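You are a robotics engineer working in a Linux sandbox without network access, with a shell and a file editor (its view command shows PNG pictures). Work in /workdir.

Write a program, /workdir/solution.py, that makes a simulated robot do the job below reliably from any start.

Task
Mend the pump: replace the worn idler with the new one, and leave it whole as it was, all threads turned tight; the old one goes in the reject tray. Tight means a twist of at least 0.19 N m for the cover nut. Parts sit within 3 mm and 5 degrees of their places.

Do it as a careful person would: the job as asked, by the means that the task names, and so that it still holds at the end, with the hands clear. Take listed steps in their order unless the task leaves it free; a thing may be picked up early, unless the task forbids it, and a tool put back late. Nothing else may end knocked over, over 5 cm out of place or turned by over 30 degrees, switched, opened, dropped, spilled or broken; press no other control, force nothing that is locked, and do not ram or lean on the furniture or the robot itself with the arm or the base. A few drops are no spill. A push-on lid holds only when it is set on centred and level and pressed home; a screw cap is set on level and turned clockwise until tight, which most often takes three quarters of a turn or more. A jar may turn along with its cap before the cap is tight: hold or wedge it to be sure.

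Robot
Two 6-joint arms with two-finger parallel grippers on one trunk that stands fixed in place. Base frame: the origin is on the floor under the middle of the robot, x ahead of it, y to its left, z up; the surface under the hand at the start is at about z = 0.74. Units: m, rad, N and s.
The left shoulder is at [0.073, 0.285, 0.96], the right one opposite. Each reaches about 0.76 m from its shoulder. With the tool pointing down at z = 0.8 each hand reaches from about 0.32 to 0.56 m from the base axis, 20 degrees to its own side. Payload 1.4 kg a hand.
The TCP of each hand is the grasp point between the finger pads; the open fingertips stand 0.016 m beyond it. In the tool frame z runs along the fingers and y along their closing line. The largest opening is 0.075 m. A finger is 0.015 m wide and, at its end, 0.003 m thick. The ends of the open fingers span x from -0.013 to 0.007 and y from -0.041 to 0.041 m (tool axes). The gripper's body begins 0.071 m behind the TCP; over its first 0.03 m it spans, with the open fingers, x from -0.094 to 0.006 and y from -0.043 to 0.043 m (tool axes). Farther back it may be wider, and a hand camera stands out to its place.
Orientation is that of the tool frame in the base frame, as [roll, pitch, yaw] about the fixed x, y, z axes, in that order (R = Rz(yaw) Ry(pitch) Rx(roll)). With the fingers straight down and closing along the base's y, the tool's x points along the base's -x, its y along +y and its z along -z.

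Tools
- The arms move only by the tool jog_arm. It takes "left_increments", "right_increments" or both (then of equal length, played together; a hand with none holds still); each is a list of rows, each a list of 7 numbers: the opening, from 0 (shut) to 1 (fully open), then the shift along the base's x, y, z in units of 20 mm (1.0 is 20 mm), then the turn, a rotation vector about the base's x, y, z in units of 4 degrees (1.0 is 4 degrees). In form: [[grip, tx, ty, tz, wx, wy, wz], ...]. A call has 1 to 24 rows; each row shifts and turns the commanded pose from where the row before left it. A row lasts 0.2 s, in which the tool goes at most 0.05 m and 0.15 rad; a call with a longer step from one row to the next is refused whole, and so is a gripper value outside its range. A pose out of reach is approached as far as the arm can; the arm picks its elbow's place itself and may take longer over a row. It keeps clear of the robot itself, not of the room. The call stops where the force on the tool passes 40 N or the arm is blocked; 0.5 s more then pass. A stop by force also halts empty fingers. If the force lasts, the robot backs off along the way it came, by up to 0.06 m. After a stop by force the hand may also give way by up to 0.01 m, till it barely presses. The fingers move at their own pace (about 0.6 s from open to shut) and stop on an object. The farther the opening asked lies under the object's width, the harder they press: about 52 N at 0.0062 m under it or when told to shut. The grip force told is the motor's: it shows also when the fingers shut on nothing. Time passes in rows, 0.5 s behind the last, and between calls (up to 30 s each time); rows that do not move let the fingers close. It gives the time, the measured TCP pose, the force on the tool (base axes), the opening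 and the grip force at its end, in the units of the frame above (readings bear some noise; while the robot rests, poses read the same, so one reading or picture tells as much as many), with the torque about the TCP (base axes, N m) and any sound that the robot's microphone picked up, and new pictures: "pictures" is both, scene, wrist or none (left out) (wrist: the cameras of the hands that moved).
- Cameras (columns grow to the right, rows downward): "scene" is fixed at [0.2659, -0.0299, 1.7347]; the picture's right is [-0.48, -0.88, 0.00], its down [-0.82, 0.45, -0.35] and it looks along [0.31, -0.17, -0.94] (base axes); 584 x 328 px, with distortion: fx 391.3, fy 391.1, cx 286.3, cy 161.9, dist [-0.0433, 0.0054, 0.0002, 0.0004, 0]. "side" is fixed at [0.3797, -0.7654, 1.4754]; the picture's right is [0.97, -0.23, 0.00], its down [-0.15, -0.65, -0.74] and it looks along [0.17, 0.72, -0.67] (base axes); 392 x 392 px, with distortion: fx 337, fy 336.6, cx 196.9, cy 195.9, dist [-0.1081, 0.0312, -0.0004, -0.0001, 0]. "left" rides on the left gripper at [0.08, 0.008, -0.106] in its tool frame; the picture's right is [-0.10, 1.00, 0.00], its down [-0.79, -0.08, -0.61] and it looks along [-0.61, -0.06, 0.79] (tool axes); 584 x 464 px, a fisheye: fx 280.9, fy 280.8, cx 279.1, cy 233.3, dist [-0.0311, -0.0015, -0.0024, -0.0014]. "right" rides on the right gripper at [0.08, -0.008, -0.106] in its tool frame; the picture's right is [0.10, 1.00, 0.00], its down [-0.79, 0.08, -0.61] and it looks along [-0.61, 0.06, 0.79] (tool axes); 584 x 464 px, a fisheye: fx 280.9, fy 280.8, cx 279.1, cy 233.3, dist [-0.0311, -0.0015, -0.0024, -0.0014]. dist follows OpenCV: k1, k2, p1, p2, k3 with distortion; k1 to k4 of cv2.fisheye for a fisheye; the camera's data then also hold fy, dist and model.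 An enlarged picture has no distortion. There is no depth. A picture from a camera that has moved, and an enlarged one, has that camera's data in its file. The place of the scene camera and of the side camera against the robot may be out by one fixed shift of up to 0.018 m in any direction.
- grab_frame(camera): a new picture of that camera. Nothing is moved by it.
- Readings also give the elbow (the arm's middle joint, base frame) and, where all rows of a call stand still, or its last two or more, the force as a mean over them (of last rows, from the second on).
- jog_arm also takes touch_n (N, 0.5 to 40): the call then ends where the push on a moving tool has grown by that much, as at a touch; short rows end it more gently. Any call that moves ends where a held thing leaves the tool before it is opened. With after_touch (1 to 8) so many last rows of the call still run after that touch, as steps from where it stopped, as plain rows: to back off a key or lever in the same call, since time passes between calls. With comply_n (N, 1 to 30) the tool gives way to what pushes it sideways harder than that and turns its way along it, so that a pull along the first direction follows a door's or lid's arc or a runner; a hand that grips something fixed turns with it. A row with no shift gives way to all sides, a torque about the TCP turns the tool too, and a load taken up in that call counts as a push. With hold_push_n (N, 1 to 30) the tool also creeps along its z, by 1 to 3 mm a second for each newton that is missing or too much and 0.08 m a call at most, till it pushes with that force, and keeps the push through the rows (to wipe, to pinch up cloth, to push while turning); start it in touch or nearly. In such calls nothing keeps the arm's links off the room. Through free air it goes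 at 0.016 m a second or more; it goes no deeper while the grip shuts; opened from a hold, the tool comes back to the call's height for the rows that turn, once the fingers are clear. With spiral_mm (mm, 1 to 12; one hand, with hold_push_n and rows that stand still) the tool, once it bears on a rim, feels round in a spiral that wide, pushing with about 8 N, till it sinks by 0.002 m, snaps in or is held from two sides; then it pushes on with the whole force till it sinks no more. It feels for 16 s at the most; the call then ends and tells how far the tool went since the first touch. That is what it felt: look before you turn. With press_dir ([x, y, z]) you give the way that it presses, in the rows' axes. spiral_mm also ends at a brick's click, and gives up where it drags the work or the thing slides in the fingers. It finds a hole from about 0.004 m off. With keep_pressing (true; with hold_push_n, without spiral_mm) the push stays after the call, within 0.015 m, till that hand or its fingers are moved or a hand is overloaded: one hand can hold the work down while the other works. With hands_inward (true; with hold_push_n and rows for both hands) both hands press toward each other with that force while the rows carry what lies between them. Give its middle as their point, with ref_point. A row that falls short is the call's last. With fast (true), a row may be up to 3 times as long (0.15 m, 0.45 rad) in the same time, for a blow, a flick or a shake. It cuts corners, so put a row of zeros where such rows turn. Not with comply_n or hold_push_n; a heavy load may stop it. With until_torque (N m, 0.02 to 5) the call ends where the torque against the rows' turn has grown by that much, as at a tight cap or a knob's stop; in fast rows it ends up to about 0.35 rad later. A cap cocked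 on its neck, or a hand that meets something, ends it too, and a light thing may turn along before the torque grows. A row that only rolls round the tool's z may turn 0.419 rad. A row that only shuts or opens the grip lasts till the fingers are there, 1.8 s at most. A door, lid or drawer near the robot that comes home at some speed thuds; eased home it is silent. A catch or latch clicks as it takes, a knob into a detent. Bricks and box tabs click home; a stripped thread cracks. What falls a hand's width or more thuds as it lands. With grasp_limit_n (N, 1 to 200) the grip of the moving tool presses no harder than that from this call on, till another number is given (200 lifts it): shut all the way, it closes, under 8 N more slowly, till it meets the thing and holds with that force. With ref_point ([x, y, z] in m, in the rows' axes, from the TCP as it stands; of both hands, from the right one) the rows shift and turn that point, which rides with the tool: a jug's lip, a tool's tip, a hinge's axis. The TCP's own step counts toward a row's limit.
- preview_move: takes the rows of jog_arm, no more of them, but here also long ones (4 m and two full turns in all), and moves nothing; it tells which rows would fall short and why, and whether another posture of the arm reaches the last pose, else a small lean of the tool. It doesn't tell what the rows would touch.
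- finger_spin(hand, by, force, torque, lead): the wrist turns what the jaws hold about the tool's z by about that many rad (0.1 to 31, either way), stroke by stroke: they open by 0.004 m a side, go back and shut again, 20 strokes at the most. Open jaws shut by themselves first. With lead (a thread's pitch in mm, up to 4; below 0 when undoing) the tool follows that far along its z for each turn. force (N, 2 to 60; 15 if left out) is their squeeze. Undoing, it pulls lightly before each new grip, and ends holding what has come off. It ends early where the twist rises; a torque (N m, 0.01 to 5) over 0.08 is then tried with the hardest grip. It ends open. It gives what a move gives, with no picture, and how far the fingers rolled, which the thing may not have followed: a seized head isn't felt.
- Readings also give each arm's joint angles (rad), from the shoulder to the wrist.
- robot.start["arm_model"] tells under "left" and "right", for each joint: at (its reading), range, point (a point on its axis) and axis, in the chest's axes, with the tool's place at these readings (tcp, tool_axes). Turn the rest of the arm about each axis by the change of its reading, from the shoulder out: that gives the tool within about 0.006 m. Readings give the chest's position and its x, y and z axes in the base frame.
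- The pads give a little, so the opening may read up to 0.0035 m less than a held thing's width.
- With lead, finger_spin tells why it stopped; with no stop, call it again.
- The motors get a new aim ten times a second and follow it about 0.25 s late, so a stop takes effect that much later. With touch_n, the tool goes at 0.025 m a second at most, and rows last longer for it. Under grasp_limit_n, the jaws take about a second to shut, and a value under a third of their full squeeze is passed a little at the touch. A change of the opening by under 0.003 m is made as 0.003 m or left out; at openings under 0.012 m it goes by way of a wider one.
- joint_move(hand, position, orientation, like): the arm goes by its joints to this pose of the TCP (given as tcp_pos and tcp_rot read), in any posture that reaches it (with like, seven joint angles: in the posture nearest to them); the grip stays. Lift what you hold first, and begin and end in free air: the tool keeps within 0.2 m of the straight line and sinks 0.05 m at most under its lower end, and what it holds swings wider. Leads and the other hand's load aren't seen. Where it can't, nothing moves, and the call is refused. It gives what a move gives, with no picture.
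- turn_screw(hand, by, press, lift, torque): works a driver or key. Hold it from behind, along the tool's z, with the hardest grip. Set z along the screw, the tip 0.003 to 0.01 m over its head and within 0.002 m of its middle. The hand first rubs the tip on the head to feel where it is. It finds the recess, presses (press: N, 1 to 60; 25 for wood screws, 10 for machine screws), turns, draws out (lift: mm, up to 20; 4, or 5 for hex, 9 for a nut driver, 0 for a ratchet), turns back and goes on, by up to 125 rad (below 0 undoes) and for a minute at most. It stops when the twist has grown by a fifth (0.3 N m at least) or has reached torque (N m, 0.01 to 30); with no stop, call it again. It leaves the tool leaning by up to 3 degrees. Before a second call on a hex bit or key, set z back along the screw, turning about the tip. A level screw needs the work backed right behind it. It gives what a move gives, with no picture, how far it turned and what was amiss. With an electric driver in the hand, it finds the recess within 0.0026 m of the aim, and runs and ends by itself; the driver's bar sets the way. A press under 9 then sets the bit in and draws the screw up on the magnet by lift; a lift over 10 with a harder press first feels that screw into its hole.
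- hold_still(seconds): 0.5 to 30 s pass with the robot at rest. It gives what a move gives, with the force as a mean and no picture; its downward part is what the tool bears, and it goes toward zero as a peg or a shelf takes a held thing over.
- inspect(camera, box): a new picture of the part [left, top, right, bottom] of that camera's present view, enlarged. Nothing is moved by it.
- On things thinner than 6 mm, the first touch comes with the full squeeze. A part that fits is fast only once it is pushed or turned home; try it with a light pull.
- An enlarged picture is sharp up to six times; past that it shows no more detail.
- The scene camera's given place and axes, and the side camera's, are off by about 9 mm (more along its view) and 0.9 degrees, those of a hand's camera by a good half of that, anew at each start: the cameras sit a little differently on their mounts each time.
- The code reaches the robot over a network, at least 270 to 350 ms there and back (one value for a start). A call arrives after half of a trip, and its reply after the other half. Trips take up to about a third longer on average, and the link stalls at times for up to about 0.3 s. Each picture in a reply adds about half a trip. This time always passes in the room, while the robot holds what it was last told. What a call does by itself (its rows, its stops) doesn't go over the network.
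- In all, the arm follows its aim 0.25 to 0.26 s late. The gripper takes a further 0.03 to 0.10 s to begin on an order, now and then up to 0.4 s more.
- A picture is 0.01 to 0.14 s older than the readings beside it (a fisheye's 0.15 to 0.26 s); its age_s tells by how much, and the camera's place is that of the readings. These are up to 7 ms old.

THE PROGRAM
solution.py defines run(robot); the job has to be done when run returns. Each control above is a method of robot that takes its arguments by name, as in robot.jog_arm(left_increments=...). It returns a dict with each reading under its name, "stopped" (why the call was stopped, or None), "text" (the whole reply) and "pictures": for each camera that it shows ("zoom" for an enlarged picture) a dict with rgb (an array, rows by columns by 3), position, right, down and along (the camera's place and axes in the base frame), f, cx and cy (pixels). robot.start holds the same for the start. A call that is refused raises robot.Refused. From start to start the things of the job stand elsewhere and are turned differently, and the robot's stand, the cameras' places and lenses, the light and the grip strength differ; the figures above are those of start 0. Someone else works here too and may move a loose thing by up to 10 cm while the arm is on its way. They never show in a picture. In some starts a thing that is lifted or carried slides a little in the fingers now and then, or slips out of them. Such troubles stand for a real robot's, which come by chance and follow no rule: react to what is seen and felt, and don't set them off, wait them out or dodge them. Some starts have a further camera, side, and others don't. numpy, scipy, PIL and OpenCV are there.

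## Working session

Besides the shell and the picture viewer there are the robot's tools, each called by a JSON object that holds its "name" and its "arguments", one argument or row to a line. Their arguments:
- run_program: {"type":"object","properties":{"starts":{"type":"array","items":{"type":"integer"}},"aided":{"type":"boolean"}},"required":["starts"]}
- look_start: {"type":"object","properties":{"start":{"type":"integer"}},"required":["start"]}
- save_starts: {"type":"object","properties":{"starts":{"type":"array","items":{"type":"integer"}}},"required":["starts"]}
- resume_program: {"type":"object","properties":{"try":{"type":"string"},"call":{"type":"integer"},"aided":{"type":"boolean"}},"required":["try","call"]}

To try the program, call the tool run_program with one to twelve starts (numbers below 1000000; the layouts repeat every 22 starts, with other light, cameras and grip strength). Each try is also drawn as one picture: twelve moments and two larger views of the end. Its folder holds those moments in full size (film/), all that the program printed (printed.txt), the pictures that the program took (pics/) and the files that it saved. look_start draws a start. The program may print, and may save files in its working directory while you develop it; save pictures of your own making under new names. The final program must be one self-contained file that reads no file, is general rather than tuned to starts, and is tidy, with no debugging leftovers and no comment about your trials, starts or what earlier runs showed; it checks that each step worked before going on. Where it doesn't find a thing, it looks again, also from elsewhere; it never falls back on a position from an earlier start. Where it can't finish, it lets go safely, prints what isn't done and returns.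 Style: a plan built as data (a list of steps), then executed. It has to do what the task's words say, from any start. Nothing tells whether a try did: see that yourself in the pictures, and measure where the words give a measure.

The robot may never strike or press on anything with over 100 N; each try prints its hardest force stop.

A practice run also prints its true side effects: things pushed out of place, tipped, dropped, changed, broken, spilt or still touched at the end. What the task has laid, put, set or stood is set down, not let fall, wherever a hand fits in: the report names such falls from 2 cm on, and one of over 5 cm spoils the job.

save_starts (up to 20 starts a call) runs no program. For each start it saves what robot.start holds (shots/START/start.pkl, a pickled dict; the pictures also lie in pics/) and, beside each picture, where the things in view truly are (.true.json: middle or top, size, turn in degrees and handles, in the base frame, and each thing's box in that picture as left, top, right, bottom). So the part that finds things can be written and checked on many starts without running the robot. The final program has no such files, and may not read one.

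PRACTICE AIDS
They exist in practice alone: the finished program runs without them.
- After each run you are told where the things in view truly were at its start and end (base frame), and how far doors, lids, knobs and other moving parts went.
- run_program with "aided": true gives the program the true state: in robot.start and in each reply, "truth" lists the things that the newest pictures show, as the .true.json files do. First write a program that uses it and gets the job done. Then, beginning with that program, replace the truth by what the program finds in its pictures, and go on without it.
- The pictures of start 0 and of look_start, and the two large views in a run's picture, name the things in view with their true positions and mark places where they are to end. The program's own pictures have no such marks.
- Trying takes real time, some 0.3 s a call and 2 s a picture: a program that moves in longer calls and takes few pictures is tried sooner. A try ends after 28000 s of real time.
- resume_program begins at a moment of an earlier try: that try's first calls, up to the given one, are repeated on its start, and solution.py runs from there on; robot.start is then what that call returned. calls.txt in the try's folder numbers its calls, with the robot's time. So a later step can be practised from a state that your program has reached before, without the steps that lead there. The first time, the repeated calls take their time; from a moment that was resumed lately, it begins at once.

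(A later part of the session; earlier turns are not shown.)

{"name": "run_program", "arguments": {
  "starts": [1024,1025,1026,1027,1028,1029,1030,1031,1032,1033]
}}

```text
start 1024: the program ran to its end; ended at 1710 s after 862 calls; force stops 0; side effects: none; picture: runs/048_start1024/film.png
truly, at the start (base frame, m): idler middle [0.511, -0.377, 0.76], turned 40.0 degrees; pump cover middle [0.52, -0.2, 0.792], turned -90.0 degrees; pump pulley middle [0.52, -0.182, 0.83], turned -90.0 degrees; cover nut middle [0.52, -0.142, 0.806], turned -90.0 degrees; cover nut middle [0.52, -0.258, 0.806], turned -90.0 degrees; worn idler middle [0.521, -0.219, 0.784], turned 75.0 degrees; pump scrap top [0.545, 0.07, 0.744], turned -87.0 degrees; reject tray middle [0.545, 0.07, 0.754], turned -87.0 degrees
truly, at the end (base frame, m): driving gear middle [0.52, -0.182, 0.801], turned -90.0 degrees; idler middle [0.52, -0.218, 0.784], turned -15.0 degrees; pump cover middle [0.52, -0.2, 0.792], turned -90.0 degrees; pump pulley middle [0.52, -0.182, 0.83], turned -92.0 degrees; cover nut middle [0.52, -0.142, 0.806], turned -20.0 degrees; cover nut middle [0.52, -0.258, 0.806], turned 65.0 degrees; worn idler middle [0.542, 0.068, 0.764], turned 30.0 degrees; pump scrap top [0.545, 0.07, 0.744], turned -87.0 degrees; reject tray middle [0.545, 0.07, 0.754], turned -87.0 degrees; safety goggles middle [0.675, -0.46, 0.777], turned -102.0 degrees; rubber mallet middle [0.705, 0.13, 0.769], turned -86.0 degrees
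The pump is mended.

start 1025: the program ran to its end; ended at 1668 s after 828 calls; force stops 0; side effects: none; picture: runs/048_start1025/film.png
truly, at the start (base frame, m): idler middle [0.368, -0.258, 0.76], turned -89.0 degrees; pump cover middle [0.52, -0.15, 0.792], turned -90.0 degrees; pump pulley middle [0.52, -0.132, 0.83], turned -90.0 degrees; cover nut middle [0.52, -0.092, 0.806], turned -90.0 degrees; cover nut middle [0.52, -0.208, 0.806], turned -90.0 degrees; worn idler middle [0.521, -0.169, 0.784], turned 75.0 degrees; pump scrap top [0.545, 0.12, 0.744], turned -87.0 degrees; reject tray middle [0.545, 0.12, 0.754], turned -87.0 degrees; safety goggles middle [0.675, -0.41, 0.777], turned -102.0 degrees
truly, at the end (base frame, m): driving gear middle [0.52, -0.132, 0.801], turned -90.0 degrees; idler middle [0.52, -0.168, 0.784], turned -165.0 degrees; pump cover middle [0.52, -0.15, 0.792], turned -90.0 degrees; pump pulley middle [0.52, -0.132, 0.83], turned -91.0 degrees; cover nut middle [0.52, -0.092, 0.806], turned -34.0 degrees; cover nut middle [0.52, -0.208, 0.806], turned 55.0 degrees; worn idler middle [0.539, 0.117, 0.764], turned 31.0 degrees; pump scrap top [0.545, 0.12, 0.744], turned -87.0 degrees; safety goggles middle [0.675, -0.41, 0.777], turned -102.0 degrees; reject tray middle [0.545, 0.12, 0.754], turned -87.0 degrees
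The pump is mended.

start 1026: the program ran to its end; ended at 1704 s after 866 calls; force stops 0; side effects: none; picture: runs/048_start1026/film.png
truly, at the start (base frame, m): driving gear middle [0.52, -0.132, 0.801], turned -90.0 degrees; idler middle [0.443, -0.12, 0.76], turned -45.0 degrees; pump cover middle [0.52, -0.15, 0.792], turned -90.0 degrees; pump pulley middle [0.52, -0.132, 0.83], turned -90.0 degrees; cover nut middle [0.52, -0.092, 0.806], turned -90.0 degrees; cover nut middle [0.52, -0.208, 0.806], turned -90.0 degrees; worn idler middle [0.521, -0.169, 0.784], turned 75.0 degrees; pump scrap top [0.545, 0.12, 0.744], turned -87.0 degrees; reject tray middle [0.545, 0.12, 0.754], turned -87.0 degrees; safety goggles middle [0.675, -0.41, 0.777], turned -102.0 degrees
truly, at the end (base frame, m): driving gear middle [0.52, -0.132, 0.801], turned -90.0 degrees; idler middle [0.52, -0.168, 0.784], turned -166.0 degrees; pump cover middle [0.52, -0.15, 0.792], turned -90.0 degrees; pump pulley middle [0.52, -0.132, 0.83], turned -89.0 degrees; cover nut middle [0.52, -0.092, 0.806], turned -44.0 degrees; cover nut middle [0.52, -0.208, 0.806], turned 60.0 degrees; worn idler middle [0.545, 0.116, 0.764], turned 30.0 degrees; pump scrap top [0.545, 0.12, 0.744], turned -87.0 degrees; safety goggles middle [0.675, -0.41, 0.777], turned -102.0 degrees; reject tray middle [0.545, 0.12, 0.754], turned -87.0 degrees
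The pump is mended.

start 1027: the program ran to its end; ended at 1493 s after 772 calls; force stops 0; side effects: none; picture: runs/048_start1027/film.png
truly, at the start (base frame, m): idler middle [0.442, -0.043, 0.76], turned -131.0 degrees; pump cover middle [0.47, -0.2, 0.792], turned -90.0 degrees; pump pulley middle [0.47, -0.182, 0.83], turned -90.0 degrees; cover nut middle [0.47, -0.142, 0.806], turned -90.0 degrees; cover nut middle [0.47, -0.258, 0.806], turned -90.0 degrees; worn idler middle [0.471, -0.219, 0.784], turned 75.0 degrees; pump scrap top [0.495, 0.07, 0.744], turned -87.0 degrees; reject tray middle [0.495, 0.07, 0.754], turned -87.0 degrees; safety goggles middle [0.625, -0.46, 0.777], turned -102.0 degrees
truly, at the end (base frame, m): driving gear middle [0.47, -0.182, 0.801], turned -90.0 degrees; idler middle [0.47, -0.219, 0.784], turned 135.0 degrees; pump cover middle [0.47, -0.2, 0.792], turned -90.0 degrees; pump pulley middle [0.47, -0.182, 0.83], turned -91.0 degrees; cover nut middle [0.47, -0.142, 0.806], turned -33.0 degrees; cover nut middle [0.47, -0.258, 0.806], turned 65.0 degrees; worn idler middle [0.484, 0.046, 0.764], turned 34.0 degrees; pump scrap top [0.495, 0.07, 0.744], turned -87.0 degrees; safety goggles middle [0.625, -0.46, 0.777], turned -102.0 degrees; reject tray middle [0.495, 0.07, 0.754], turned -87.0 degrees; rubber mallet middle [0.655, 0.13, 0.769], turned -86.0 degrees
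The pump is mended.

start 1028: the program ran to its end; ended at 1562 s after 791 calls; force stops 0; side effects: none; picture: runs/048_start1028/film.png
truly, at the start (base frame, m): idler middle [0.436, -0.321, 0.76], turned 103.0 degrees; pump cover middle [0.47, -0.2, 0.792], turned -90.0 degrees; pump pulley middle [0.47, -0.182, 0.83], turned -90.0 degrees; cover nut middle [0.47, -0.142, 0.806], turned -90.0 degrees; cover nut middle [0.47, -0.258, 0.806], turned -90.0 degrees; worn idler middle [0.471, -0.219, 0.784], turned 75.0 degrees; pump scrap top [0.495, 0.07, 0.744], turned -87.0 degrees; reject tray middle [0.495, 0.07, 0.754], turned -87.0 degrees; safety goggles middle [0.625, -0.46, 0.777], turned -102.0 degrees
truly, at the end (base frame, m): driving gear middle [0.47, -0.182, 0.801], turned -90.0 degrees; idler middle [0.47, -0.218, 0.784], turned 45.0 degrees; pump cover middle [0.47, -0.2, 0.792], turned -90.0 degrees; pump pulley middle [0.47, -0.182, 0.83], turned -91.0 degrees; cover nut middle [0.47, -0.142, 0.806], turned -53.0 degrees; cover nut middle [0.47, -0.258, 0.806], turned 62.0 degrees; worn idler middle [0.491, 0.042, 0.764], turned 33.0 degrees; pump scrap top [0.495, 0.07, 0.744], turned -87.0 degrees; safety goggles middle [0.625, -0.46, 0.777], turned -102.0 degrees; reject tray middle [0.495, 0.07, 0.754], turned -87.0 degrees; rubber mallet middle [0.655, 0.13, 0.769], turned -86.0 degrees
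The pump is mended.

start 1029: the program ran to its end; ended at 1566 s after 763 calls; force stops 0; side effects: none; picture: runs/048_start1029/film.png
truly, at the start (base frame, m): idler middle [0.357, -0.205, 0.76], turned -94.0 degrees; pump cover middle [0.47, -0.2, 0.792], turned -90.0 degrees; pump pulley middle [0.47, -0.182, 0.83], turned -90.0 degrees; cover nut middle [0.47, -0.142, 0.806], turned -90.0 degrees; cover nut middle [0.47, -0.258, 0.806], turned -90.0 degrees; worn idler middle [0.471, -0.219, 0.784], turned 75.0 degrees; pump scrap top [0.458, -0.06, 0.744], turned -173.0 degrees; reject tray middle [0.458, -0.06, 0.754], turned -173.0 degrees; safety goggles middle [0.625, -0.46, 0.777], turned -102.0 degrees; rubber mallet middle [0.655, 0.13, 0.769], turned -86.0 degrees
truly, at the end (base frame, m): driving gear middle [0.47, -0.182, 0.801], turned -90.0 degrees; idler middle [0.47, -0.218, 0.784], turned 165.0 degrees; pump cover middle [0.47, -0.2, 0.792], turned -90.0 degrees; pump pulley middle [0.47, -0.182, 0.83], turned -86.0 degrees; cover nut middle [0.47, -0.142, 0.806], turned -37.0 degrees; cover nut middle [0.47, -0.258, 0.806], turned 62.0 degrees; worn idler middle [0.458, -0.061, 0.764], turned 150.0 degrees; pump scrap top [0.458, -0.06, 0.744], turned -173.0 degrees; reject tray middle [0.458, -0.06, 0.754], turned -173.0 degrees; safety goggles middle [0.625, -0.46, 0.777], turned -102.0 degrees; rubber mallet middle [0.655, 0.13, 0.769], turned -86.0 degrees
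Setback: the pulley is not where it was.
The pump is mended.

start 1030: the program ran to its end; ended at 1848 s after 938 calls; force stops 0; side effects: none; picture: runs/048_start1030/film.png
truly, at the start (base frame, m): driving gear middle [0.47, -0.132, 0.801], turned -90.0 degrees; idler middle [0.368, -0.266, 0.76], turned -170.0 degrees; pump cover middle [0.47, -0.15, 0.792], turned -90.0 degrees; pump pulley middle [0.47, -0.132, 0.83], turned -90.0 degrees; cover nut middle [0.47, -0.092, 0.806], turned -90.0 degrees; cover nut middle [0.47, -0.208, 0.806], turned -90.0 degrees; worn idler middle [0.471, -0.169, 0.784], turned 75.0 degrees; pump scrap top [0.495, 0.12, 0.744], turned -87.0 degrees; reject tray middle [0.495, 0.12, 0.754], turned -87.0 degrees; safety goggles middle [0.625, -0.41, 0.777], turned -102.0 degrees
truly, at the end (base frame, m): driving gear middle [0.47, -0.132, 0.801], turned -89.0 degrees; idler middle [0.47, -0.168, 0.784], turned 105.0 degrees; pump cover middle [0.47, -0.15, 0.792], turned -90.0 degrees; pump pulley middle [0.47, -0.132, 0.83], turned -90.0 degrees; cover nut middle [0.47, -0.092, 0.806], turned -43.0 degrees; cover nut middle [0.47, -0.208, 0.806], turned -171.0 degrees; worn idler middle [0.493, 0.114, 0.764], turned 33.0 degrees; pump scrap top [0.495, 0.12, 0.744], turned -87.0 degrees; safety goggles middle [0.625, -0.41, 0.777], turned -102.0 degrees; reject tray middle [0.495, 0.12, 0.754], turned -87.0 degrees; rubber mallet middle [0.655, 0.18, 0.769], turned -86.0 degrees
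Setback: the cover left the fingers.
Setback: the first nut left the fingers.
Setback: the first nut left the fingers.
Setback: the pulley is not where it was.
The pump is mended.

start 1031: the program ran to its end; ended at 1572 s after 772 calls; force stops 0; side effects: none; picture: runs/048_start1031/film.png
truly, at the start (base frame, m): idler middle [0.334, -0.199, 0.76], turned -78.0 degrees; pump cover middle [0.47, -0.2, 0.792], turned -90.0 degrees; pump pulley middle [0.47, -0.182, 0.83], turned -90.0 degrees; cover nut middle [0.47, -0.142, 0.806], turned -90.0 degrees; cover nut middle [0.47, -0.258, 0.806], turned -90.0 degrees; pump scrap top [0.495, 0.07, 0.744], turned -87.0 degrees; reject tray middle [0.495, 0.07, 0.754], turned -87.0 degrees; safety goggles middle [0.625, -0.46, 0.777], turned -102.0 degrees
truly, at the end (base frame, m): driving gear middle [0.47, -0.182, 0.801], turned -90.0 degrees; idler middle [0.47, -0.218, 0.784], turned -166.0 degrees; pump cover middle [0.47, -0.2, 0.792], turned -90.0 degrees; pump pulley middle [0.47, -0.182, 0.83], turned -90.0 degrees; cover nut middle [0.47, -0.142, 0.806], turned -50.0 degrees; cover nut middle [0.47, -0.258, 0.806], turned 60.0 degrees; worn idler middle [0.491, 0.045, 0.764], turned 16.0 degrees; pump scrap top [0.495, 0.07, 0.744], turned -87.0 degrees; reject tray middle [0.495, 0.07, 0.754], turned -87.0 degrees; safety goggles middle [0.625, -0.46, 0.777], turned -102.0 degrees; rubber mallet middle [0.655, 0.13, 0.769], turned -86.0 degrees
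The pump is mended.

start 1032: the program ran to its end; ended at 1688 s after 850 calls; force stops 0; side effects: none; picture: runs/048_start1032/film.png
truly, at the start (base frame, m): idler middle [0.605, -0.212, 0.76], turned 38.0 degrees; pump cover middle [0.52, -0.15, 0.792], turned -90.0 degrees; pump pulley middle [0.52, -0.132, 0.83], turned -90.0 degrees; cover nut middle [0.52, -0.092, 0.806], turned -90.0 degrees; cover nut middle [0.52, -0.208, 0.806], turned -90.0 degrees; worn idler middle [0.521, -0.169, 0.784], turned 75.0 degrees; pump scrap top [0.545, 0.12, 0.744], turned -87.0 degrees; reject tray middle [0.545, 0.12, 0.754], turned -87.0 degrees; safety goggles middle [0.675, -0.41, 0.777], turned -102.0 degrees
truly, at the end (base frame, m): driving gear middle [0.52, -0.132, 0.801], turned -90.0 degrees; idler middle [0.52, -0.168, 0.784], turned 105.0 degrees; pump cover middle [0.52, -0.15, 0.792], turned -90.0 degrees; pump pulley middle [0.52, -0.132, 0.83], turned -92.0 degrees; cover nut middle [0.52, -0.092, 0.806], turned -44.0 degrees; cover nut middle [0.52, -0.208, 0.806], turned 55.0 degrees; worn idler middle [0.545, 0.109, 0.764], turned 38.0 degrees; pump scrap top [0.545, 0.12, 0.744], turned -87.0 degrees; safety goggles middle [0.675, -0.41, 0.777], turned -102.0 degrees; reject tray middle [0.545, 0.12, 0.754], turned -87.0 degrees
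Setback: the pulley is not down on its seat.
The pump is mended.

start 1033: the program ran to its end; ended at 1533 s after 774 calls; force stops 0; side effects: none; picture: runs/048_start1033/film.png
truly, at the start (base frame, m): driving gear middle [0.47, -0.232, 0.801], turned -90.0 degrees; idler middle [0.33, -0.304, 0.76], turned -177.0 degrees; pump cover middle [0.47, -0.25, 0.792], turned -90.0 degrees; pump pulley middle [0.47, -0.232, 0.83], turned -90.0 degrees; cover nut middle [0.47, -0.192, 0.806], turned -90.0 degrees; cover nut middle [0.47, -0.308, 0.806], turned -90.0 degrees; worn idler middle [0.471, -0.269, 0.784], turned 75.0 degrees; pump scrap top [0.495, 0.02, 0.744], turned -87.0 degrees; reject tray middle [0.495, 0.02, 0.754], turned -87.0 degrees; safety goggles middle [0.625, -0.51, 0.777], turned -102.0 degrees
truly, at the end (base frame, m): driving gear middle [0.47, -0.232, 0.801], turned -90.0 degrees; idler middle [0.47, -0.268, 0.784], turned 104.0 degrees; pump cover middle [0.469, -0.25, 0.792], turned -90.0 degrees; pump pulley middle [0.47, -0.232, 0.83], turned -91.0 degrees; cover nut middle [0.47, -0.192, 0.806], turned -26.0 degrees; cover nut middle [0.47, -0.308, 0.806], turned 56.0 degrees; worn idler middle [0.491, 0.015, 0.764], turned 15.0 degrees; pump scrap top [0.495, 0.02, 0.744], turned -87.0 degrees; reject tray middle [0.495, 0.02, 0.754], turned -87.0 degrees; rubber mallet middle [0.655, 0.08, 0.769], turned -86.0 degrees; safety goggles middle [0.625, -0.51, 0.777], turned -102.0 degrees
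The pump is mended.
```

```bash
cd /workdir; cmp solution.py runs/048_start1033/solution.py && cmp solution.py runs/043_start1012/solution.py && echo same; cat runs/043_*/printed.txt runs/048_*/printed.txt | sort | uniq -c; grep -l 'left the fingers' runs/043_*/printed.txt runs/048_*/printed.txt | wc -l; grep -nE 'open\(|pickle|truth|imread|imwrite' solution.py; python3 - <<'EOF'
import glob,cv2,numpy as np
ims=[cv2.resize(cv2.imread(f)[600:,700:1220],(390,300)) for f in sorted(glob.glob('runs/048_*/film.png'))]
ims+=[ims[0]*0]*2
cv2.imwrite('dev/m2.png',np.vstack([np.hstack(ims[i:i+4]) for i in range(0,12,4)]))
EOF
```

```text
same
      1 Setback: the cover does not come off.
      1 Setback: the cover left the fingers.
      4 Setback: the first nut left the fingers.
      1 Setback: the new idler is not where it was.
      1 Setback: the new idler left the fingers.
      1 Setback: the pulley is not down on its seat.
      3 Setback: the pulley is not where it was.
      1 Setback: the pulley left the fingers.
      1 Setback: the pulley lies otherwise than it seemed.
      1 Setback: the pump does not look as it should.
      1 Setback: the second nut is not where it was.
     22 The pump is mended.
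4
```

View /workdir/dev/m2.png

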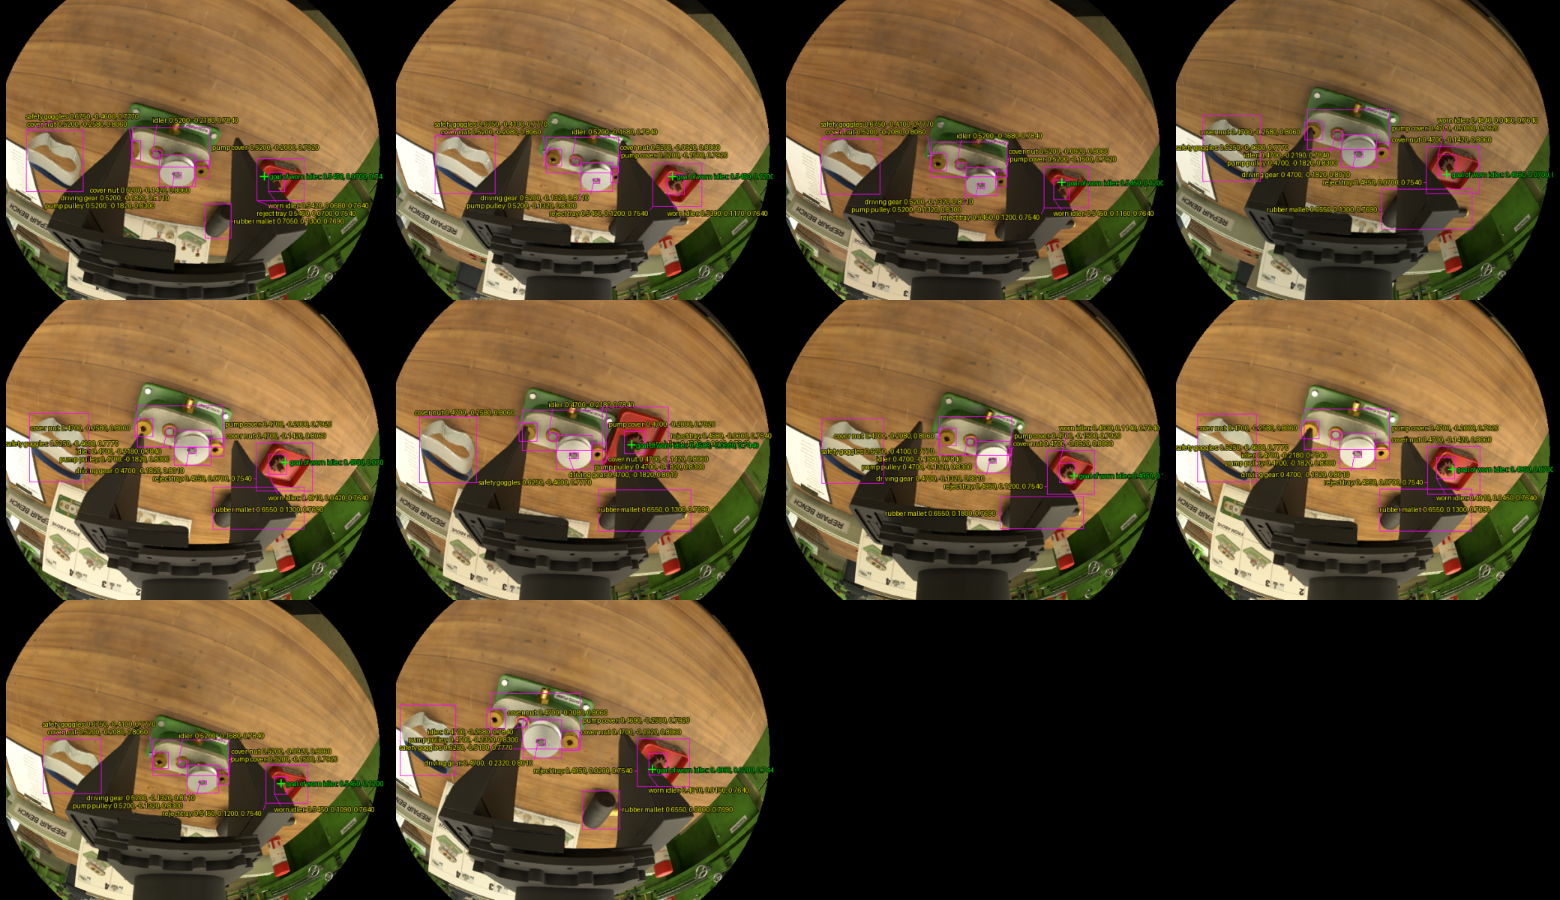

